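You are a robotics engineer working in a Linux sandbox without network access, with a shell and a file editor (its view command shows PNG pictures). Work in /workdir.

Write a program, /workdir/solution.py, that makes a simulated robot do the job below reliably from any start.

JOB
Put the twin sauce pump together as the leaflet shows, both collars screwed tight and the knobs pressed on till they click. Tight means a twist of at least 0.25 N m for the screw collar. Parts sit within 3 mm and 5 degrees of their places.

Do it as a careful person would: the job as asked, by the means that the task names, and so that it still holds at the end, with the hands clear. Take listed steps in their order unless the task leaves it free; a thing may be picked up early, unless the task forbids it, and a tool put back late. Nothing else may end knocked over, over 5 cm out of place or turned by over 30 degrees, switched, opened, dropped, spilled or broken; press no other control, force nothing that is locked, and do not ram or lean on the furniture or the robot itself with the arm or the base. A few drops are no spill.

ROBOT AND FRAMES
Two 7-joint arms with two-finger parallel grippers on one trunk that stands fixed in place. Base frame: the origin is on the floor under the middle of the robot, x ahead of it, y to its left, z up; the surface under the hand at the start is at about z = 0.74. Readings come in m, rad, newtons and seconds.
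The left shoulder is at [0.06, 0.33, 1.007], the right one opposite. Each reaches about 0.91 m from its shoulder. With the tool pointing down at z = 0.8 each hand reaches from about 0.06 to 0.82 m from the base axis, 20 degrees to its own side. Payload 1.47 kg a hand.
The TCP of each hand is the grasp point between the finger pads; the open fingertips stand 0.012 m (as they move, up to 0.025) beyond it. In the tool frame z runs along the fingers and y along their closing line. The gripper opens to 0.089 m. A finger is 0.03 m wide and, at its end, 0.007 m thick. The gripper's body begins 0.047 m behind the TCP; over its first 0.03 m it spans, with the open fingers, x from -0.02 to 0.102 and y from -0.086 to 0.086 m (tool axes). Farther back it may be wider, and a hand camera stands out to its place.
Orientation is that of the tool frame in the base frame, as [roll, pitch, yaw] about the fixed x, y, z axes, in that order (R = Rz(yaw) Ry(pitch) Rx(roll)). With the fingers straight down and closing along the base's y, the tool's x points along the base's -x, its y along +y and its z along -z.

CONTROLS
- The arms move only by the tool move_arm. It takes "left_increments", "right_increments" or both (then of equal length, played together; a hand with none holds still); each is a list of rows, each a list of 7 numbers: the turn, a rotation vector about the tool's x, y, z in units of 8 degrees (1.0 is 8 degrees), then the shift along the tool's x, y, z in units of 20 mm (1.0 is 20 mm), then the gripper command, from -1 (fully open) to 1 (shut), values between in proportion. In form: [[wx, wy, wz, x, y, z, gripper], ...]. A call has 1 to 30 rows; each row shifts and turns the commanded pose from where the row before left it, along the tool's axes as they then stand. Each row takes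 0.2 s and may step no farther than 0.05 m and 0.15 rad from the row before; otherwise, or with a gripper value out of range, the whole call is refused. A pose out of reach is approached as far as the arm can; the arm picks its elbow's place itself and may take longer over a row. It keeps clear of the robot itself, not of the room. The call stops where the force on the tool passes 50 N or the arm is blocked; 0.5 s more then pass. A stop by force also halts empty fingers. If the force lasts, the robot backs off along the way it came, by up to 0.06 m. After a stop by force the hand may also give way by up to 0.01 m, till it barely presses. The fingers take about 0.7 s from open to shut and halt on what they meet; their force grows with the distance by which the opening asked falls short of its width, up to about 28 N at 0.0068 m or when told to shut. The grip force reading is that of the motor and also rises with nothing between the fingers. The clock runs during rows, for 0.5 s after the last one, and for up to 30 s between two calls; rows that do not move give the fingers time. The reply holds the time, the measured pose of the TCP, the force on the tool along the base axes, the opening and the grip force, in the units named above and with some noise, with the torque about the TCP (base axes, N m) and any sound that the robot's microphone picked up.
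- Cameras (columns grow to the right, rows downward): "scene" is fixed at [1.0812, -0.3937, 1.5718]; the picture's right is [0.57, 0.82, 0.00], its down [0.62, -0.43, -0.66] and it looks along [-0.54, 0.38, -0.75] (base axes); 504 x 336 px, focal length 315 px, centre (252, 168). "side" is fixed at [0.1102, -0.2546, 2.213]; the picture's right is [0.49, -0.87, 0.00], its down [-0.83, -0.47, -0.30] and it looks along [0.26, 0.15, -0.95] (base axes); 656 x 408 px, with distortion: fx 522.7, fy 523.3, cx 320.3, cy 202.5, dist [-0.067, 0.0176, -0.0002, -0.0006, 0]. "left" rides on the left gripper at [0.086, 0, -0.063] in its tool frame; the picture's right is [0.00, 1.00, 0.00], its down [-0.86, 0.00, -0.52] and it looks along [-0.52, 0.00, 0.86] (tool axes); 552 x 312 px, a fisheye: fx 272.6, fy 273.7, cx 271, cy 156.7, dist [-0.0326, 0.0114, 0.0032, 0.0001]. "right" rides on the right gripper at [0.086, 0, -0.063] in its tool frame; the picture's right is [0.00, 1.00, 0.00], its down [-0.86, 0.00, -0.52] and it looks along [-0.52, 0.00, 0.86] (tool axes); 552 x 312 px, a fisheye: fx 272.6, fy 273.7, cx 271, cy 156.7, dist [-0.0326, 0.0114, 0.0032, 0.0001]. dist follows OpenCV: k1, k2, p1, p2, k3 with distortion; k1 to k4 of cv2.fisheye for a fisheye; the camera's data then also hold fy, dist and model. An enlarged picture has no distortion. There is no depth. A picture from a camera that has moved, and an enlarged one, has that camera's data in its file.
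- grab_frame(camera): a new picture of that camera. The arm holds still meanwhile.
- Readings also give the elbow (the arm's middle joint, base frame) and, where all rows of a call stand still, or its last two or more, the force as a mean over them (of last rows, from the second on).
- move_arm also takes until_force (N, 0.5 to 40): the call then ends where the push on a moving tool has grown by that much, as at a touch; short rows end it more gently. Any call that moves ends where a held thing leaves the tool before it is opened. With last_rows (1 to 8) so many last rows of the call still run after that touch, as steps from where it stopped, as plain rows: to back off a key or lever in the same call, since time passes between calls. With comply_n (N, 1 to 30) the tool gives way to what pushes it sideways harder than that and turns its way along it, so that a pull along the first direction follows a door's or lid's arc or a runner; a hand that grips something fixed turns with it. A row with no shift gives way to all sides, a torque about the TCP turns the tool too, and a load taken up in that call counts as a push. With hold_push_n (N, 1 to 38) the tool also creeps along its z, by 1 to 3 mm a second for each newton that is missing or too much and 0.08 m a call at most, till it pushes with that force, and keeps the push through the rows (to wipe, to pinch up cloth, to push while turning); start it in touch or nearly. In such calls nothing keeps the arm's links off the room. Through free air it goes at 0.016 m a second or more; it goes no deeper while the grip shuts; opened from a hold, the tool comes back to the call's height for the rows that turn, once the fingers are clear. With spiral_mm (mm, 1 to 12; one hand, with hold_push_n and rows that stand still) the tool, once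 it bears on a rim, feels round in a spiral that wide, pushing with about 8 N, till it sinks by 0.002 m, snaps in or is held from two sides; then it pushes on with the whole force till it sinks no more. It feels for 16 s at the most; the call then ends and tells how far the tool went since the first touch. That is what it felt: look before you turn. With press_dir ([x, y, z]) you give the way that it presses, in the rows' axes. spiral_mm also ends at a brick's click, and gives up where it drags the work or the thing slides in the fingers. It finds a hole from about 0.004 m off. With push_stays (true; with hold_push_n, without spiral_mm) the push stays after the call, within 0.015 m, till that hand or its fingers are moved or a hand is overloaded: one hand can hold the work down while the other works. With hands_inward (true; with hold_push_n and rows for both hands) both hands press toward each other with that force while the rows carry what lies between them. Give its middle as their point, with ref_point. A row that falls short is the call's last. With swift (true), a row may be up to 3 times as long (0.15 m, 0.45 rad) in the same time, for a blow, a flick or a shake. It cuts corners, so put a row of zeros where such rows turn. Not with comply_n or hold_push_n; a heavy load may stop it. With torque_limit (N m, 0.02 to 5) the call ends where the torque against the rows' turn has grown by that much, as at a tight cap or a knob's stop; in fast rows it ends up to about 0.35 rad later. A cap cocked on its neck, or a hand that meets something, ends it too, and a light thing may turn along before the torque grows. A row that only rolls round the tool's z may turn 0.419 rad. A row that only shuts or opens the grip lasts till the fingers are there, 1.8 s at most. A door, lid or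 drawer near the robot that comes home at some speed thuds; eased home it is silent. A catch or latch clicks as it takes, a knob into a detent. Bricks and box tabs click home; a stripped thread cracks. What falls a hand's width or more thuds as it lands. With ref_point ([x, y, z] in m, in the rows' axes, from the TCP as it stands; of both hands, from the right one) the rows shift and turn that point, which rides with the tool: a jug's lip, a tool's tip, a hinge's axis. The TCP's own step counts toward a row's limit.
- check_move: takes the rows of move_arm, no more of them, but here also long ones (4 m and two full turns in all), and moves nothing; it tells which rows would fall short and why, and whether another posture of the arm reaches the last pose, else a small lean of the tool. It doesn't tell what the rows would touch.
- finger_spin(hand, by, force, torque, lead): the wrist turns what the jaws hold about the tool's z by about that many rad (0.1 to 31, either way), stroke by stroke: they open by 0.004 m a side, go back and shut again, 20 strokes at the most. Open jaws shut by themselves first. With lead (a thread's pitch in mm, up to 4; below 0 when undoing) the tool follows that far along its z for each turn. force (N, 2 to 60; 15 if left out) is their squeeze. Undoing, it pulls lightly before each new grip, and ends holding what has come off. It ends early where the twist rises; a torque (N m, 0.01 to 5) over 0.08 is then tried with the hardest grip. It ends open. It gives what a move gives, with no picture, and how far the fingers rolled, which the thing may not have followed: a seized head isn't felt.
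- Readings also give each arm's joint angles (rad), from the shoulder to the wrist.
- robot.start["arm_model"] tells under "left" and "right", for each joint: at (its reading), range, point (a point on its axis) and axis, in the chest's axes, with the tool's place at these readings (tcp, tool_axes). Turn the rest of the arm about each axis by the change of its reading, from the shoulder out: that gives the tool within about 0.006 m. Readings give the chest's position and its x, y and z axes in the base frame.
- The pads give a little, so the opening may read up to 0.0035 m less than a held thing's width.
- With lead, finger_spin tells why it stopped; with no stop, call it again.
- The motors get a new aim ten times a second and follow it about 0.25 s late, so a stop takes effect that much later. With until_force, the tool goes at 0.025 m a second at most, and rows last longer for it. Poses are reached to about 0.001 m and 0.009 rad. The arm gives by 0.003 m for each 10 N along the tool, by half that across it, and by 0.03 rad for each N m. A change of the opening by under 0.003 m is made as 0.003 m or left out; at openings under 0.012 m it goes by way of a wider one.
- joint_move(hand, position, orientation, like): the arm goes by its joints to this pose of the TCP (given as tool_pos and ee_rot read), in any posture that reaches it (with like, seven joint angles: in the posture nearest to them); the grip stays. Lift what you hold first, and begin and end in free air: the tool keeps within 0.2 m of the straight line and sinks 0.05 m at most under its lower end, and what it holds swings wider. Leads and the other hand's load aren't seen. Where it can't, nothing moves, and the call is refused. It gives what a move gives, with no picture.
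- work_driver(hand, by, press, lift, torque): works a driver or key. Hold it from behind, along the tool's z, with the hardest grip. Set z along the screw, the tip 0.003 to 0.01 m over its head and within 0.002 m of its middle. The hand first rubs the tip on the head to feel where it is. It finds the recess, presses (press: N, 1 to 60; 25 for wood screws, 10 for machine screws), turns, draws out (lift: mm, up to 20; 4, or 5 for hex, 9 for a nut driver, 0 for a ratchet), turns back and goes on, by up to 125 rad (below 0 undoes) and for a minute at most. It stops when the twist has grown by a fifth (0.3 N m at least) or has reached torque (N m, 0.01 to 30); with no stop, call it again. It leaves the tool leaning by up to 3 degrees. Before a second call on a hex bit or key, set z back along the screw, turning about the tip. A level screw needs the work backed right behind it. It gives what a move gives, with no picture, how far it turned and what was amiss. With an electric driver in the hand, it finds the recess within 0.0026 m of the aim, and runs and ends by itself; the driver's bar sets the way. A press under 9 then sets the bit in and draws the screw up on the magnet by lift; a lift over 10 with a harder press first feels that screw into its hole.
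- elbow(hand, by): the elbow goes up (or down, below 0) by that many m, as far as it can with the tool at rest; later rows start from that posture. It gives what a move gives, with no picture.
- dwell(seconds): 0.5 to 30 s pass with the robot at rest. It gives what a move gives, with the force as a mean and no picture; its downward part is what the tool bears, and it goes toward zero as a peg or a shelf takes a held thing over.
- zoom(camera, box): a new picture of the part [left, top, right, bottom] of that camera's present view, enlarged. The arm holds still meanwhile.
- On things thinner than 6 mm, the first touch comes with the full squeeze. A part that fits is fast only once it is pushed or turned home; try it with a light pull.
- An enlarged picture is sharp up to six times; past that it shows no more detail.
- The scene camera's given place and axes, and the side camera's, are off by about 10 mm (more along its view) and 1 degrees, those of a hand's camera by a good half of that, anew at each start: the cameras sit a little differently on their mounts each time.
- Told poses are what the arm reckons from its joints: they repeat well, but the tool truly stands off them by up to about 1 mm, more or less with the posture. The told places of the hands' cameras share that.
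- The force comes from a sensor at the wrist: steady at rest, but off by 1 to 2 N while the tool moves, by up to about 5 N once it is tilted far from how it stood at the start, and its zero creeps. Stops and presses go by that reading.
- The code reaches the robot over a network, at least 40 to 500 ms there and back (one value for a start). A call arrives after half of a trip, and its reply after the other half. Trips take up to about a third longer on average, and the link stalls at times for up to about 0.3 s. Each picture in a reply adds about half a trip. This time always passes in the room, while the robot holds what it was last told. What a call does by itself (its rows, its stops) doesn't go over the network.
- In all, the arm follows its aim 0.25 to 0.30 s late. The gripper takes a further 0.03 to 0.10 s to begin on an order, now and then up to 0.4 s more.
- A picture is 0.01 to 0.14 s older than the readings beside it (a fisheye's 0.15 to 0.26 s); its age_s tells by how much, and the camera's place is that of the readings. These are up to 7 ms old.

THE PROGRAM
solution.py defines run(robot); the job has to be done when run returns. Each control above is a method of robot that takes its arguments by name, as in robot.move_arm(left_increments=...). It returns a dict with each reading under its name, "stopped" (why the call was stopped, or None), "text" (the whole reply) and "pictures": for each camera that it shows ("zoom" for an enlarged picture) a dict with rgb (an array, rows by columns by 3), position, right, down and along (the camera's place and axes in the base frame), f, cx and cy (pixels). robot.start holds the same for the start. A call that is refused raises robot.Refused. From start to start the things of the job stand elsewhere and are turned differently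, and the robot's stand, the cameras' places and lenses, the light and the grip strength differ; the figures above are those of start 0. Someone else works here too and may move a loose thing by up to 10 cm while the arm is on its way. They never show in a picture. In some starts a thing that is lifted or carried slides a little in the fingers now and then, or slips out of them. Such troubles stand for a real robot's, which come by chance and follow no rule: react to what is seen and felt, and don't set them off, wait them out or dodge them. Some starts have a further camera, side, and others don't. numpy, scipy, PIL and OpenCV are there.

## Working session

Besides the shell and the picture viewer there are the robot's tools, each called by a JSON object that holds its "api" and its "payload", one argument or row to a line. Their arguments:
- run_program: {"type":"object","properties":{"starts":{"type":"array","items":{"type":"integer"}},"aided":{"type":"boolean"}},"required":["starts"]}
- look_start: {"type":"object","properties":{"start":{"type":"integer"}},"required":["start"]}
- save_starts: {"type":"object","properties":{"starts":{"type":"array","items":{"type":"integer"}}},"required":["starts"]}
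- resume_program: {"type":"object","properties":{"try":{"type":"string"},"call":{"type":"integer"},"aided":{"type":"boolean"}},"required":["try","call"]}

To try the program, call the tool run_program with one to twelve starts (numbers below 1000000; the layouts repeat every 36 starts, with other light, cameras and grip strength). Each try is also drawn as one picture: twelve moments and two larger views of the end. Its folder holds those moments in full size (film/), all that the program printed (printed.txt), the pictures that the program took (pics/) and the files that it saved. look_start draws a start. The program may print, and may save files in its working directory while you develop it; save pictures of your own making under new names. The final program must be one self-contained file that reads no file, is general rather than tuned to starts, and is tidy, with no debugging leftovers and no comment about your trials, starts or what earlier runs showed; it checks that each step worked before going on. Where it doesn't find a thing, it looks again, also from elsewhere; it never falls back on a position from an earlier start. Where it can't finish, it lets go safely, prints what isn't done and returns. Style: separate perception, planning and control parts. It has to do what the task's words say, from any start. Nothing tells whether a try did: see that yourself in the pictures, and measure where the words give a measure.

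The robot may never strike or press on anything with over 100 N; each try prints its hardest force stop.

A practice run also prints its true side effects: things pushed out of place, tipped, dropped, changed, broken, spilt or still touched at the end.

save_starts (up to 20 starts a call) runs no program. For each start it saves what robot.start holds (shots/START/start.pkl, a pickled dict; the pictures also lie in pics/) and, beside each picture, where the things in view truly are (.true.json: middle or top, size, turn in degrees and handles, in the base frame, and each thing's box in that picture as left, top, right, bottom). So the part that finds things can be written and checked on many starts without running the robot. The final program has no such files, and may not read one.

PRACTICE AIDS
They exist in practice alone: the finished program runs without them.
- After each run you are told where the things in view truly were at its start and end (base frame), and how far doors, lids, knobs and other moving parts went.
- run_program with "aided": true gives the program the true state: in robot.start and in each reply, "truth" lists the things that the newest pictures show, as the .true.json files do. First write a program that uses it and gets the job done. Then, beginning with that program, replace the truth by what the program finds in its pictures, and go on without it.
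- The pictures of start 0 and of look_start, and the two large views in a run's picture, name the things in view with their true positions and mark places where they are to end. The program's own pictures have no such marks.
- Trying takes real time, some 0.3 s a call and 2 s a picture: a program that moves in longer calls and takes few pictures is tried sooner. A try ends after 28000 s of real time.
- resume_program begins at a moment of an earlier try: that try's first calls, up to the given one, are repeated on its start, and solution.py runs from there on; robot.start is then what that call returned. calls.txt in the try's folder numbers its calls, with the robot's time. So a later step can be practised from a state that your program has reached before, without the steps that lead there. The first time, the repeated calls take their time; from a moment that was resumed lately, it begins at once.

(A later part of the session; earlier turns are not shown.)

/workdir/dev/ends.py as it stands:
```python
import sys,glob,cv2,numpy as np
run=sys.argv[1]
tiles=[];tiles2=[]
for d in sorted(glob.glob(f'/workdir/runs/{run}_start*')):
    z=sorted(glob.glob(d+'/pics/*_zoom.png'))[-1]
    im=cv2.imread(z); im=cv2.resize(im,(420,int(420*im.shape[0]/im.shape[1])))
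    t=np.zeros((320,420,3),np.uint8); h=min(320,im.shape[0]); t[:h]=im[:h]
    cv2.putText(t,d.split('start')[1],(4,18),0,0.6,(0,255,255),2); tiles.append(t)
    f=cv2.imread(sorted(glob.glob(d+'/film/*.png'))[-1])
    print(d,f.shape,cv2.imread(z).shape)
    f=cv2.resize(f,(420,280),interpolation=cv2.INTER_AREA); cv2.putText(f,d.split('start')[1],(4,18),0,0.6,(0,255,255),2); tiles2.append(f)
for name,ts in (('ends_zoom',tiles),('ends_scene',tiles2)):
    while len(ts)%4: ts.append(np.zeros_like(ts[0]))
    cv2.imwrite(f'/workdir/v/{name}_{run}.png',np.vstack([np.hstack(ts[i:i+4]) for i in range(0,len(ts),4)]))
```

{"api": "run_program", "payload": {
  "starts": [1025,1026,1027,1028,1029,1030,1031,1032,1033,1034,1035,1036]
}}

```text
start 1025: the program ran to its end; ended at 1003 s after 505 calls; force stops 0; side effects: none; picture: runs/033_start1025/film.png
truly, at the start (base frame, m): pump stand middle [0.597, -0.073, 0.762], turned -89.0 degrees; drip tray middle [0.408, -0.08, 0.749], turned -111.0 degrees; red tub middle [0.597, -0.306, 0.787], turned 95.0 degrees; spout lid middle [0.64, 0.344, 0.756], turned 65.0 degrees; pump barrel middle [0.483, 0.187, 0.794], turned 106.0 degrees; valve ball middle [0.385, 0.111, 0.768], turned -90.0 degrees; spring middle [0.33, 0.128, 0.758], turned 18.0 degrees; plunger middle [0.409, 0.385, 0.777], turned -169.0 degrees; brown tub middle [0.621, 0.133, 0.787], turned -23.0 degrees; spout lid middle [0.626, -0.48, 0.756], turned -70.0 degrees; pump barrel middle [0.333, -0.289, 0.794], turned 68.0 degrees; valve ball middle [0.405, -0.246, 0.768], turned -96.0 degrees; spring middle [0.478, -0.543, 0.758], turned 160.0 degrees; plunger middle [0.48, -0.248, 0.777], turned -127.0 degrees; screw collar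 middle [0.471, 0.109, 0.748], turned 19.0 degrees; push knob middle [0.732, 0.23, 0.749], turned 15.0 degrees
truly, at the end (base frame, m): pump stand middle [0.597, -0.073, 0.762], turned -89.0 degrees; drip tray middle [0.534, -0.075, 0.761], turned 91.0 degrees; red tub middle [0.638, -0.012, 0.799], turned 0.0 degrees; spout lid middle [0.606, -0.013, 0.857], turned -90.0 degrees; pump barrel middle [0.64, -0.132, 0.823], turned 91.0 degrees; valve ball middle [0.639, -0.013, 0.812], turned 91.0 degrees; spring middle [0.64, -0.132, 0.839], turned -72.0 degrees; plunger middle [0.638, -0.013, 0.894], turned 161.0 degrees; brown tub middle [0.641, -0.131, 0.799], turned 91.0 degrees; spout lid middle [0.608, -0.132, 0.857], turned -90.0 degrees; pump barrel middle [0.639, -0.013, 0.823], turned -20.0 degrees; valve ball middle [0.64, -0.132, 0.812], turned -87.0 degrees; spring middle [0.638, -0.013, 0.839], turned 114.0 degrees; plunger middle [0.639, -0.132, 0.894], turned 164.0 degrees; screw collar middle [0.641, -0.131, 0.871], turned -80.0 degrees; push knob middle [0.638, -0.013, 0.932], turned -54.0 degrees
A collar bears a twist of 0.41 N m.
A collar bears a twist of 0.34 N m.
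The pump is put together.

start 1026: the program ran to its end; ended at 1056 s after 541 calls; force stops 0; side effects: none; picture: runs/033_start1026/film.png
truly, at the start (base frame, m): pump stand middle [0.6, -0.073, 0.762], turned -85.0 degrees; drip tray middle [0.402, -0.075, 0.749], turned -88.0 degrees; red tub middle [0.672, -0.307, 0.787], turned -93.0 degrees; spout lid middle [0.666, 0.289, 0.756], turned -106.0 degrees; pump barrel middle [0.508, 0.331, 0.794], turned 49.0 degrees; valve ball middle [0.397, 0.12, 0.768], turned -91.0 degrees; spring middle [0.336, 0.063, 0.758], turned 65.0 degrees; plunger middle [0.77, 0.13, 0.777], turned -83.0 degrees; brown tub middle [0.614, 0.144, 0.787], turned -83.0 degrees; spout lid middle [0.757, -0.501, 0.756], turned 77.0 degrees; pump barrel middle [0.459, -0.342, 0.794], turned -11.0 degrees; valve ball middle [0.368, -0.311, 0.768], turned -90.0 degrees; spring middle [0.584, -0.538, 0.758], turned -43.0 degrees; plunger middle [0.419, -0.284, 0.777], turned 78.0 degrees; screw collar middle [0.499, 0.204, 0.748], turned -168.0 degrees; push knob middle [0.466, 0.13, 0.749], turned 68.0 degrees
truly, at the end (base frame, m): pump stand middle [0.6, -0.073, 0.762], turned -85.0 degrees; drip tray middle [0.537, -0.078, 0.761], turned 95.0 degrees; red tub middle [0.637, -0.008, 0.799], turned 5.0 degrees; spout lid middle [0.603, -0.012, 0.857], turned -85.0 degrees; pump barrel middle [0.636, -0.01, 0.823], turned -122.0 degrees; valve ball middle [0.647, -0.129, 0.812], turned 95.0 degrees; spring middle [0.648, -0.127, 0.839], turned -6.0 degrees; plunger middle [0.636, -0.011, 0.894], turned -69.0 degrees; brown tub middle [0.648, -0.128, 0.799], turned 5.0 degrees; spout lid middle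 [0.615, -0.13, 0.857], turned -85.0 degrees; pump barrel middle [0.648, -0.128, 0.823], turned -65.0 degrees; valve ball middle [0.637, -0.01, 0.812], turned 96.0 degrees; spring middle [0.635, -0.01, 0.839], turned -71.0 degrees; plunger middle [0.647, -0.128, 0.894], turned 15.0 degrees; screw collar middle [0.636, -0.009, 0.871], turned 143.0 degrees; push knob middle [0.647, -0.128, 0.932], turned -7.0 degrees
Trouble: a free move was stopped: stopped in row 6 (left hand): the held thing left the tool; the commanded pose is now the measured one
A collar bears a twist of 0.33 N m.
A collar bears a twist of 0.36 N m.
The pump is put together.

start 1027: the program ran to its end; ended at 1075 s after 553 calls; force stops 0; side effects: none; picture: runs/033_start1027/film.png
truly, at the start (base frame, m): pump stand middle [0.664, -0.068, 0.762], turned -91.0 degrees; drip tray middle [0.478, -0.021, 0.749], turned -83.0 degrees; red tub middle [0.727, -0.289, 0.787], turned 45.0 degrees; spout lid middle [0.743, 0.331, 0.756], turned -76.0 degrees; pump barrel middle [0.56, 0.25, 0.794], turned -117.0 degrees; valve ball middle [0.48, 0.132, 0.768], turned -92.0 degrees; spring middle [0.424, 0.292, 0.758], turned -90.0 degrees; plunger middle [0.43, 0.208, 0.777], turned -93.0 degrees; brown tub middle [0.739, 0.183, 0.787], turned -79.0 degrees; spout lid middle [0.743, -0.495, 0.756], turned 62.0 degrees; pump barrel middle [0.581, -0.392, 0.794], turned 5.0 degrees; valve ball middle [0.485, -0.265, 0.768], turned -90.0 degrees; spring middle [0.555, -0.538, 0.758], turned 27.0 degrees; plunger middle [0.447, -0.454, 0.777], turned -161.0 degrees; screw collar middle [0.566, 0.159, 0.748], turned -75.0 degrees; push knob middle [0.55, 0.395, 0.749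], turned -34.0 degrees
truly, at the end (base frame, m): pump stand middle [0.664, -0.068, 0.762], turned -91.0 degrees; drip tray middle [0.601, -0.067, 0.761], turned 89.0 degrees; red tub middle [0.707, -0.008, 0.799], turned -1.0 degrees; spout lid middle [0.673, -0.007, 0.857], turned -91.0 degrees; pump barrel middle [0.706, -0.008, 0.823], turned 81.0 degrees; valve ball middle [0.707, -0.129, 0.812], turned 78.0 degrees; spring middle [0.706, -0.008, 0.839], turned -119.0 degrees; plunger middle [0.706, -0.007, 0.894], turned 164.0 degrees; brown tub middle [0.707, -0.129, 0.799], turned -91.0 degrees; spout lid middle [0.674, -0.128, 0.857], turned -92.0 degrees; pump barrel middle [0.707, -0.128, 0.823], turned -119.0 degrees; valve ball middle [0.706, -0.008, 0.812], turned -91.0 degrees; spring middle [0.707, -0.128, 0.839], turned -27.0 degrees; plunger middle [0.706, -0.129, 0.894], turned 127.0 degrees; screw collar middle [0.707, -0.129, 0.871], turned -125.0 degrees; push knob middle [0.706, -0.007, 0.932], turned -76.0 degrees
Trouble: the fingers do not hold the lid
A collar bears a twist of 0.37 N m.
A collar bears a twist of 0.36 N m.
The pump is put together.

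start 1028: the program ran to its end; ended at 985 s after 521 calls; force stops 0; side effects: none; picture: runs/033_start1028/film.png
truly, at the start (base frame, m): pump stand middle [0.583, -0.025, 0.762], turned -88.0 degrees; drip tray middle [0.424, -0.095, 0.749], turned -95.0 degrees; red tub middle [0.622, -0.344, 0.787], turned -95.0 degrees; spout lid middle [0.724, 0.365, 0.756], turned 96.0 degrees; pump barrel middle [0.441, 0.38, 0.794], turned -58.0 degrees; valve ball middle [0.385, 0.092, 0.768], turned -89.0 degrees; spring middle [0.587, 0.36, 0.758], turned -158.0 degrees; plunger middle [0.322, 0.039, 0.777], turned -14.0 degrees; brown tub middle [0.607, 0.207, 0.787], turned 2.0 degrees; spout lid middle [0.541, -0.527, 0.756], turned -124.0 degrees; pump barrel middle [0.568, -0.231, 0.794], turned 8.0 degrees; valve ball middle [0.384, -0.298, 0.768], turned -90.0 degrees; spring middle [0.332, -0.261, 0.758], turned -11.0 degrees; plunger middle [0.635, -0.251, 0.777], turned 30.0 degrees; screw collar middle [0.487, 0.201, 0.748], turned 14.0 degrees; push knob middle [0.447, 0.293, 0.749], turned -27.0 degrees
truly, at the end (base frame, m): pump stand middle [0.583, -0.025, 0.762], turned -88.0 degrees; drip tray middle [0.52, -0.027, 0.761], turned 91.0 degrees; red tub middle [0.624, 0.035, 0.799], turned -89.0 degrees; spout lid middle [0.592, 0.035, 0.857], turned -89.0 degrees; pump barrel middle [0.624, 0.035, 0.823], turned -142.0 degrees; valve ball middle [0.624, 0.035, 0.812], turned 104.0 degrees; spring middle [0.623, 0.035, 0.839], turned 142.0 degrees; plunger middle [0.623, 0.035, 0.894], turned -163.0 degrees; brown tub middle [0.628, -0.084, 0.799], turned -178.0 degrees; spout lid middle [0.596, -0.084, 0.857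], turned -89.0 degrees; pump barrel middle [0.629, -0.083, 0.823], turned -58.0 degrees; valve ball middle [0.629, -0.083, 0.812], turned -91.0 degrees; spring middle [0.63, -0.083, 0.839], turned -70.0 degrees; plunger middle [0.628, -0.083, 0.894], turned -44.0 degrees; screw collar middle [0.625, 0.035, 0.871], turned -34.0 degrees; push knob middle [0.623, 0.035, 0.932], turned -106.0 degrees
A collar bears a twist of 0.41 N m.
A collar bears a twist of 0.46 N m.
The pump is put together.

start 1029: the program ran to its end; ended at 966 s after 513 calls; force stops 0; side effects: none; picture: runs/033_start1029/film.png
truly, at the start (base frame, m): pump stand middle [0.609, -0.078, 0.762], turned -93.0 degrees; drip tray middle [0.436, -0.096, 0.749], turned -78.0 degrees; red tub middle [0.67, -0.292, 0.787], turned -90.0 degrees; spout lid middle [0.648, 0.298, 0.756], turned -97.0 degrees; pump barrel middle [0.498, 0.223, 0.794], turned 109.0 degrees; valve ball middle [0.427, 0.069, 0.768], turned -87.0 degrees; spring middle [0.454, 0.283, 0.758], turned -123.0 degrees; plunger middle [0.648, 0.393, 0.777], turned -91.0 degrees; brown tub middle [0.641, 0.158, 0.787], turned 88.0 degrees; spout lid middle [0.85, -0.389, 0.756], turned 94.0 degrees; pump barrel middle [0.623, -0.386, 0.794], turned 95.0 degrees; valve ball middle [0.502, -0.314, 0.768], turned -106.0 degrees; spring middle [0.466, -0.258, 0.758], turned 34.0 degrees; plunger middle [0.757, -0.282, 0.777], turned 26.0 degrees; screw collar middle [0.535, 0.133, 0.748], turned 173.0 degrees; push knob middle [0.733, 0.112, 0.749], turned -109.0 degrees
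truly, at the end (base frame, m): pump stand middle [0.609, -0.078, 0.762], turned -93.0 degrees; drip tray middle [0.546, -0.075, 0.761], turned 87.0 degrees; red tub middle [0.655, -0.02, 0.799], turned -93.0 degrees; spout lid middle [0.624, -0.017, 0.857], turned -94.0 degrees; pump barrel middle [0.656, -0.02, 0.823], turned 93.0 degrees; valve ball middle [0.649, -0.139, 0.812], turned 88.0 degrees; spring middle [0.655, -0.019, 0.839], turned 60.0 degrees; plunger middle [0.655, -0.019, 0.894], turned 165.0 degrees; brown tub middle [0.649, -0.14, 0.799], turned 176.0 degrees; spout lid middle [0.616, -0.138, 0.857], turned -94.0 degrees; pump barrel middle [0.649, -0.139, 0.823], turned 44.0 degrees; valve ball middle [0.656, -0.019, 0.812], turned -94.0 degrees; spring middle [0.65, -0.139, 0.839], turned -40.0 degrees; plunger middle [0.649, -0.139, 0.894], turned 63.0 degrees; screw collar middle [0.656, -0.019, 0.871], turned 130.0 degrees; push knob middle [0.655, -0.019, 0.932], turned 179.0 degrees
A collar bears a twist of 0.43 N m.
A collar bears a twist of 0.44 N m.
The pump is put together.

start 1030: the program ran to its end; ended at 1128 s after 547 calls; force stops 0; side effects: none; picture: runs/033_start1030/film.png
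truly, at the start (base frame, m): pump stand middle [0.7, 0.014, 0.762], turned -92.0 degrees; drip tray middle [0.509, 0.002, 0.749], turned -73.0 degrees; red tub middle [0.752, -0.193, 0.787], turned -162.0 degrees; spout lid middle [0.755, 0.393, 0.756], turned -49.0 degrees; pump barrel middle [0.462, 0.484, 0.794], turned -119.0 degrees; valve ball middle [0.481, 0.209, 0.768], turned -92.0 degrees; spring middle [0.463, 0.153, 0.758], turned -92.0 degrees; plunger middle [0.64, 0.354, 0.777], turned -101.0 degrees; brown tub middle [0.682, 0.241, 0.787], turned -17.0 degrees; spout lid middle [0.674, -0.322, 0.756], turned -92.0 degrees; pump barrel middle [0.834, -0.351, 0.794], turned 11.0 degrees; valve ball middle [0.479, -0.141, 0.768], turned -98.0 degrees; spring middle [0.56, -0.461, 0.758], turned 58.0 degrees; plunger middle [0.616, -0.225, 0.777], turned 20.0 degrees; screw collar middle [0.561, 0.22, 0.748], turned -178.0 degrees; push knob middle [0.563, 0.426, 0.749], turned -24.0 degrees
truly, at the end (base frame, m): pump stand middle [0.7, 0.014, 0.762], turned -92.0 degrees; drip tray middle [0.637, 0.015, 0.761], turned 88.0 degrees; red tub middle [0.746, 0.071, 0.799], turned 178.0 degrees; spout lid middle [0.714, 0.072, 0.857], turned -92.0 degrees; pump barrel middle [0.746, 0.07, 0.823], turned 98.0 degrees; valve ball middle [0.742, -0.047, 0.812], turned -174.0 degrees; spring middle [0.746, 0.07, 0.839], turned 160.0 degrees; plunger middle [0.746, 0.07, 0.894], turned 95.0 degrees; brown tub middle [0.742, -0.047, 0.799], turned -93.0 degrees; spout lid middle [0.709, -0.045, 0.857], turned -92.0 degrees; pump barrel middle [0.742, -0.047, 0.823], turned 50.0 degrees; valve ball middle [0.746, 0.07, 0.812], turned -161.0 degrees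; spring middle [0.743, -0.047, 0.839], turned -33.0 degrees; plunger middle [0.741, -0.047, 0.894], turned -112.0 degrees; screw collar middle [0.741, -0.047, 0.871], turned 140.0 degrees; push knob middle [0.746, 0.07, 0.932], turned 174.0 degrees
A collar bears a twist of 0.32 N m.
A collar bears a twist of 0.30 N m.
The pump is put together.

start 1031: the program ran to its end; ended at 934 s after 509 calls; force stops 0; side effects: none; picture: runs/033_start1031/film.png
truly, at the start (base frame, m): pump stand middle [0.569, -0.018, 0.762], turned -88.0 degrees; drip tray middle [0.384, -0.025, 0.749], turned -83.0 degrees; red tub middle [0.604, -0.263, 0.787], turned -89.0 degrees; spout lid middle [0.641, 0.397, 0.756], turned -54.0 degrees; pump barrel middle [0.435, 0.285, 0.794], turned 179.0 degrees; valve ball middle [0.363, 0.156, 0.768], turned -86.0 degrees; spring middle [0.345, 0.439, 0.758], turned 70.0 degrees; plunger middle [0.498, 0.285, 0.777], turned -11.0 degrees; brown tub middle [0.586, 0.186, 0.787], turned -127.0 degrees; spout lid middle [0.698, -0.407, 0.756], turned 98.0 degrees; pump barrel middle [0.36, -0.372, 0.794], turned 143.0 degrees; valve ball middle [0.434, -0.188, 0.768], turned -90.0 degrees; spring middle [0.529, -0.47, 0.758], turned -11.0 degrees; plunger middle [0.345, -0.256, 0.777], turned 60.0 degrees; screw collar middle [0.467, 0.206, 0.748], turned 11.0 degrees; push knob middle [0.459, 0.357, 0.749], turned -171.0 degrees
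truly, at the end (base frame, m): pump stand middle [0.569, -0.018, 0.762], turned -88.0 degrees; drip tray middle [0.506, -0.02, 0.761], turned 92.0 degrees; red tub middle [0.61, 0.043, 0.799], turned 0.0 degrees; spout lid middle [0.581, -0.077, 0.857], turned -89.0 degrees; pump barrel middle [0.611, 0.043, 0.823], turned 124.0 degrees; valve ball middle [0.611, 0.043, 0.812], turned 91.0 degrees; spring middle [0.61, 0.043, 0.839], turned -11.0 degrees; plunger middle [0.61, 0.043, 0.894], turned -67.0 degrees; brown tub middle [0.614, -0.077, 0.799], turned -90.0 degrees; spout lid middle [0.578, 0.043, 0.857], turned -89.0 degrees; pump barrel middle [0.614, -0.076, 0.823], turned 91.0 degrees; valve ball middle [0.614, -0.076, 0.812], turned -90.0 degrees; spring middle [0.614, -0.076, 0.839], turned -54.0 degrees; plunger middle [0.614, -0.076, 0.894], turned -10.0 degrees; screw collar middle [0.61, 0.043, 0.871], turned -36.0 degrees; push knob middle [0.61, 0.043, 0.932], turned 131.0 degrees
A collar bears a twist of 0.33 N m.
A collar bears a twist of 0.35 N m.
The pump is put together.

start 1032: the program ran to its end; ended at 1112 s after 521 calls; force stops 0; side effects: none; picture: runs/033_start1032/film.png
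truly, at the start (base frame, m): pump stand middle [0.643, -0.037, 0.762], turned -89.0 degrees; drip tray middle [0.449, -0.073, 0.749], turned 95.0 degrees; red tub middle [0.7, -0.313, 0.787], turned 61.0 degrees; spout lid middle [0.639, 0.285, 0.756], turned -88.0 degrees; pump barrel middle [0.592, 0.385, 0.794], turned 102.0 degrees; valve ball middle [0.46, 0.125, 0.768], turned -81.0 degrees; spring middle [0.761, 0.3, 0.758], turned -67.0 degrees; plunger middle [0.459, 0.418, 0.777], turned -174.0 degrees; brown tub middle [0.667, 0.16, 0.787], turned 84.0 degrees; spout lid middle [0.744, -0.498, 0.756], turned -23.0 degrees; pump barrel middle [0.605, -0.258, 0.794], turned 176.0 degrees; valve ball middle [0.416, -0.288, 0.768], turned -87.0 degrees; spring middle [0.478, -0.317, 0.758], turned 159.0 degrees; plunger middle [0.493, -0.401, 0.777], turned 69.0 degrees; screw collar middle [0.568, 0.172, 0.748], turned 59.0 degrees; push knob middle [0.486, 0.342, 0.749], turned 178.0 degrees
truly, at the end (base frame, m): pump stand middle [0.643, -0.037, 0.762], turned -89.0 degrees; drip tray middle [0.58, -0.037, 0.761], turned -89.0 degrees; red tub middle [0.685, 0.023, 0.799], turned -1.0 degrees; spout lid middle [0.652, 0.024, 0.857], turned -90.0 degrees; pump barrel middle [0.684, 0.023, 0.823], turned -8.0 degrees; valve ball middle [0.687, -0.097, 0.812], turned 89.0 degrees; spring middle [0.684, 0.023, 0.839], turned -128.0 degrees; plunger middle [0.683, 0.024, 0.894], turned 85.0 degrees; brown tub middle [0.686, -0.097, 0.799], turned 0.0 degrees; spout lid middle [0.654, -0.096, 0.857], turned -90.0 degrees; pump barrel middle [0.686, -0.096, 0.823], turned 68.0 degrees; valve ball middle [0.684, 0.023, 0.812], turned -52.0 degrees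; spring middle [0.687, -0.095, 0.839], turned 99.0 degrees; plunger middle [0.685, -0.096, 0.894], turned 9.0 degrees; screw collar middle [0.685, 0.023, 0.871], turned -19.0 degrees; push knob middle [0.684, 0.024, 0.932], turned 90.0 degrees
A collar bears a twist of 0.35 N m.
A collar bears a twist of 0.40 N m.
The pump is put together.

start 1033: the program ran to its end; ended at 1203 s after 504 calls; force stops 0; side effects: none; picture: runs/033_start1033/film.png
truly, at the start (base frame, m): pump stand middle [0.516, -0.033, 0.762], turned -94.0 degrees; drip tray middle [0.329, -0.014, 0.749], turned 103.0 degrees; red tub middle [0.612, -0.261, 0.787], turned 92.0 degrees; spout lid middle [0.684, 0.355, 0.756], turned 15.0 degrees; pump barrel middle [0.286, 0.346, 0.794], turned -153.0 degrees; valve ball middle [0.335, 0.161, 0.768], turned -90.0 degrees; spring middle [0.507, 0.29, 0.758], turned 140.0 degrees; plunger middle [0.353, 0.408, 0.777], turned -92.0 degrees; brown tub middle [0.602, 0.177, 0.787], turned 24.0 degrees; spout lid middle [0.469, -0.446, 0.756], turned -118.0 degrees; pump barrel middle [0.322, -0.31, 0.799], turned -87.0 degrees; valve ball middle [0.312, -0.153, 0.768], turned -87.0 degrees; spring middle [0.693, -0.389, 0.758], turned -117.0 degrees; plunger middle [0.529, -0.213, 0.777], turned -46.0 degrees; screw collar middle [0.494, 0.155, 0.748], turned -69.0 degrees; push knob middle [0.414, 0.302, 0.749], turned -177.0 degrees
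truly, at the end (base frame, m): pump stand middle [0.516, -0.033, 0.762], turned -94.0 degrees; drip tray middle [0.452, -0.028, 0.761], turned -94.0 degrees; red tub middle [0.564, 0.023, 0.799], turned -95.0 degrees; spout lid middle [0.521, -0.092, 0.857], turned -95.0 degrees; pump barrel middle [0.554, -0.095, 0.823], turned 62.0 degrees; valve ball middle [0.565, 0.024, 0.812], turned 85.0 degrees; spring middle [0.565, 0.025, 0.839], turned 85.0 degrees; plunger middle [0.553, -0.095, 0.894], turned -164.0 degrees; brown tub middle [0.554, -0.095, 0.799], turned 85.0 degrees; spout lid middle [0.532, 0.027, 0.857], turned -95.0 degrees; pump barrel middle [0.564, 0.024, 0.823], turned 118.0 degrees; valve ball middle [0.553, -0.095, 0.812], turned 83.0 degrees; spring middle [0.555, -0.094, 0.839], turned -158.0 degrees; plunger middle [0.565, 0.025, 0.894], turned -120.0 degrees; screw collar middle [0.564, 0.024, 0.871], turned -123.0 degrees; push knob middle [0.565, 0.025, 0.932], turned 120.0 degrees
A collar bears a twist of 0.34 N m.
A collar bears a twist of 0.32 N m.
The pump is put together.

start 1034: the program ran to its end; ended at 1108 s after 574 calls; force stops 0; side effects: none; picture: runs/033_start1034/film.png
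truly, at the start (base frame, m): pump stand middle [0.583, -0.087, 0.762], turned -88.0 degrees; drip tray middle [0.383, -0.065, 0.749], turned 94.0 degrees; red tub middle [0.666, -0.296, 0.787], turned 60.0 degrees; spout lid middle [0.573, 0.285, 0.756], turned -89.0 degrees; pump barrel middle [0.457, 0.26, 0.794], turned 107.0 degrees; valve ball middle [0.381, 0.108, 0.768], turned -85.0 degrees; spring middle [0.57, 0.182, 0.758], turned -34.0 degrees; plunger middle [0.559, 0.113, 0.777], turned -61.0 degrees; brown tub middle [0.697, 0.153, 0.787], turned 103.0 degrees; spout lid middle [0.678, -0.473, 0.756], turned 20.0 degrees; pump barrel middle [0.548, -0.516, 0.794], turned -63.0 degrees; valve ball middle [0.38, -0.274, 0.768], turned -89.0 degrees; spring middle [0.383, -0.515, 0.758], turned 93.0 degrees; plunger middle [0.398, -0.213, 0.777], turned 47.0 degrees; screw collar middle [0.462, 0.086, 0.748], turned -88.0 degrees; push knob middle [0.438, 0.331, 0.749], turned -117.0 degrees
truly, at the end (base frame, m): pump stand middle [0.583, -0.087, 0.762], turned -88.0 degrees; drip tray middle [0.519, -0.089, 0.761], turned -88.0 degrees; red tub middle [0.624, -0.026, 0.799], turned -178.0 degrees; spout lid middle [0.591, -0.026, 0.857], turned -88.0 degrees; pump barrel middle [0.624, -0.025, 0.823], turned -41.0 degrees; valve ball middle [0.629, -0.145, 0.812], turned 94.0 degrees; spring middle [0.625, -0.026, 0.839], turned -136.0 degrees; plunger middle [0.628, -0.144, 0.894], turned -148.0 degrees; brown tub middle [0.629, -0.144, 0.799], turned -178.0 degrees; spout lid middle [0.596, -0.146, 0.857], turned -88.0 degrees; pump barrel middle [0.629, -0.144, 0.823], turned -98.0 degrees; valve ball middle [0.625, -0.025, 0.812], turned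 -71.0 degrees; spring middle [0.628, -0.143, 0.839], turned 12.0 degrees; plunger middle [0.624, -0.025, 0.894], turned -30.0 degrees; screw collar middle [0.628, -0.145, 0.871], turned 177.0 degrees; push knob middle [0.624, -0.025, 0.932], turned 96.0 degrees
Trouble: the brown tub is not where it was
Trouble: a free move was stopped: stopped in row 6 (right hand): the held thing left the tool; the commanded pose is now the measured one
A collar bears a twist of 0.32 N m.
A collar bears a twist of 0.33 N m.
The pump is put together.

start 1035: the program ran to its end; ended at 1189 s after 521 calls; force stops 0; side effects: none; picture: runs/033_start1035/film.png
truly, at the start (base frame, m): pump stand middle [0.626, -0.006, 0.762], turned 7.0 degrees; drip tray middle [0.424, -0.083, 0.749], turned -77.0 degrees; red tub middle [0.663, -0.286, 0.787], turned 34.0 degrees; spout lid middle [0.569, 0.368, 0.756], turned -173.0 degrees; pump barrel middle [0.41, 0.252, 0.794], turned 13.0 degrees; valve ball middle [0.448, 0.101, 0.768], turned -87.0 degrees; spring middle [0.473, 0.36, 0.758], turned -7.0 degrees; plunger middle [0.447, 0.403, 0.777], turned -137.0 degrees; brown tub middle [0.67, 0.223, 0.787], turned -9.0 degrees; spout lid middle [0.637, -0.422, 0.756], turned -90.0 degrees; pump barrel middle [0.497, -0.363, 0.794], turned -12.0 degrees; valve ball middle [0.47, -0.273, 0.768], turned -96.0 degrees; spring middle [0.668, -0.57, 0.758], turned 18.0 degrees; plunger middle [0.523, -0.529, 0.777], turned 137.0 degrees; screw collar middle [0.778, 0.257, 0.748], turned -98.0 degrees; push knob middle [0.54, 0.174, 0.749], turned 30.0 degrees
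truly, at the end (base frame, m): pump stand middle [0.626, -0.006, 0.762], turned 7.0 degrees; drip tray middle [0.634, -0.069, 0.761], turned 6.0 degrees; red tub middle [0.561, 0.03, 0.799], turned 6.0 degrees; spout lid middle [0.686, 0.01, 0.857], turned 6.0 degrees; pump barrel middle [0.683, 0.043, 0.823], turned -116.0 degrees; valve ball middle [0.683, 0.042, 0.812], turned 23.0 degrees; spring middle [0.683, 0.043, 0.839], turned -122.0 degrees; plunger middle [0.682, 0.043, 0.894], turned 179.0 degrees; brown tub middle [0.682, 0.043, 0.799], turned 7.0 degrees; spout lid middle [0.564, -0.002, 0.857], turned 6.0 degrees; pump barrel middle [0.559, 0.03, 0.823], turned 26.0 degrees; valve ball middle [0.559, 0.031, 0.812], turned 8.0 degrees; spring middle [0.559, 0.03, 0.839], turned 89.0 degrees; plunger middle [0.559, 0.03, 0.894], turned -167.0 degrees; screw collar middle [0.683, 0.043, 0.871], turned -121.0 degrees; push knob middle [0.559, 0.03, 0.932], turned 85.0 degrees
A collar bears a twist of 0.37 N m.
A collar bears a twist of 0.32 N m.
The pump is put together.

start 1036: the program ran to its end; ended at 1065 s after 525 calls; force stops 0; side effects: none; picture: runs/033_start1036/film.png
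truly, at the start (base frame, m): pump stand middle [0.687, -0.074, 0.762], turned -94.0 degrees; drip tray middle [0.503, -0.027, 0.749], turned -104.0 degrees; red tub middle [0.71, -0.307, 0.787], turned 171.0 degrees; spout lid middle [0.613, 0.333, 0.756], turned -68.0 degrees; pump barrel middle [0.659, 0.216, 0.794], turned -73.0 degrees; valve ball middle [0.485, 0.111, 0.768], turned -90.0 degrees; spring middle [0.433, 0.167, 0.758], turned -115.0 degrees; plunger middle [0.441, 0.22, 0.777], turned 5.0 degrees; brown tub middle [0.702, 0.127, 0.787], turned -5.0 degrees; spout lid middle [0.512, -0.542, 0.756], turned 88.0 degrees; pump barrel middle [0.617, -0.312, 0.794], turned 51.0 degrees; valve ball middle [0.473, -0.291, 0.768], turned -95.0 degrees; spring middle [0.482, -0.203, 0.758], turned 124.0 degrees; plunger middle [0.532, -0.234, 0.777], turned 6.0 degrees; screw collar middle [0.565, 0.179, 0.748], turned 15.0 degrees; push knob middle [0.769, 0.227, 0.749], turned -162.0 degrees
truly, at the end (base frame, m): pump stand middle [0.687, -0.074, 0.762], turned -94.0 degrees; drip tray middle [0.623, -0.071, 0.761], turned 87.0 degrees; red tub middle [0.733, -0.018, 0.799], turned -94.0 degrees; spout lid middle [0.701, -0.015, 0.857], turned -94.0 degrees; pump barrel middle [0.733, -0.017, 0.823], turned -167.0 degrees; valve ball middle [0.733, -0.017, 0.812], turned 179.0 degrees; spring middle [0.732, -0.017, 0.839], turned 114.0 degrees; plunger middle [0.732, -0.016, 0.894], turned -110.0 degrees; brown tub middle [0.725, -0.137, 0.799], turned -5.0 degrees; spout lid middle [0.693, -0.134, 0.857], turned -94.0 degrees; pump barrel middle [0.725, -0.137, 0.823], turned -34.0 degrees; valve ball middle [0.725, -0.136, 0.812], turned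 -134.0 degrees; spring middle [0.724, -0.138, 0.839], turned 1.0 degrees; plunger middle [0.725, -0.136, 0.894], turned -140.0 degrees; screw collar middle [0.725, -0.137, 0.871], turned -39.0 degrees; push knob middle [0.732, -0.016, 0.932], turned 146.0 degrees
A collar bears a twist of 0.33 N m.
A collar bears a twist of 0.33 N m.
The pump is put together.
```

```bash
cd /workdir/dev; python3 ends.py 032 >/dev/null; python3 ends.py 033 > /dev/null; cd ../runs; md5sum ../solution.py 031_start1001/solution.py 033_start1036/solution.py; grep -H Trouble 03[123]_start*/printed.txt | cut -c1-150; grep -h "bears" 03[123]_start*/printed.txt | awk '{print $7}' | sort -n | sed -n '1p;$p'; grep -h "bears" 03[123]_start*/printed.txt | wc -l
```

```text
09e4b573225c161bf9a04b02ce6c7596  ../solution.py
09e4b573225c161bf9a04b02ce6c7596  031_start1001/solution.py
09e4b573225c161bf9a04b02ce6c7596  033_start1036/solution.py
031_start1002/printed.txt:Trouble: a free move was stopped: stopped in row 6 (right hand): the held thing left the tool; the commanded pose is now the
031_start1003/printed.txt:Trouble: a free move was stopped: stopped (right hand): the held thing left the tool; the commanded pose is now the measured
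031_start1011/printed.txt:Trouble: the drip tray is not where it was
032_start1013/printed.txt:Trouble: the lid is not where it was
032_start1014/printed.txt:Trouble: the brown tub is not where it was
032_start1015/printed.txt:Trouble: the brown tub is not where it was
032_start1015/printed.txt:Trouble: the fingers do not hold the spring
032_start1023/printed.txt:Trouble: a free move was stopped: stopped in row 12 (left hand): the held thing left the tool; the commanded pose is now the
033_start1026/printed.txt:Trouble: a free move was stopped: stopped in row 6 (left hand): the held thing left the tool; the commanded pose is now the 
033_start1027/printed.txt:Trouble: the fingers do not hold the lid
033_start1034/printed.txt:Trouble: the brown tub is not where it was
033_start1034/printed.txt:Trouble: a free move was stopped: stopped in row 6 (right hand): the held thing left the tool; the commanded pose is now the
0.29
0.53
72
```

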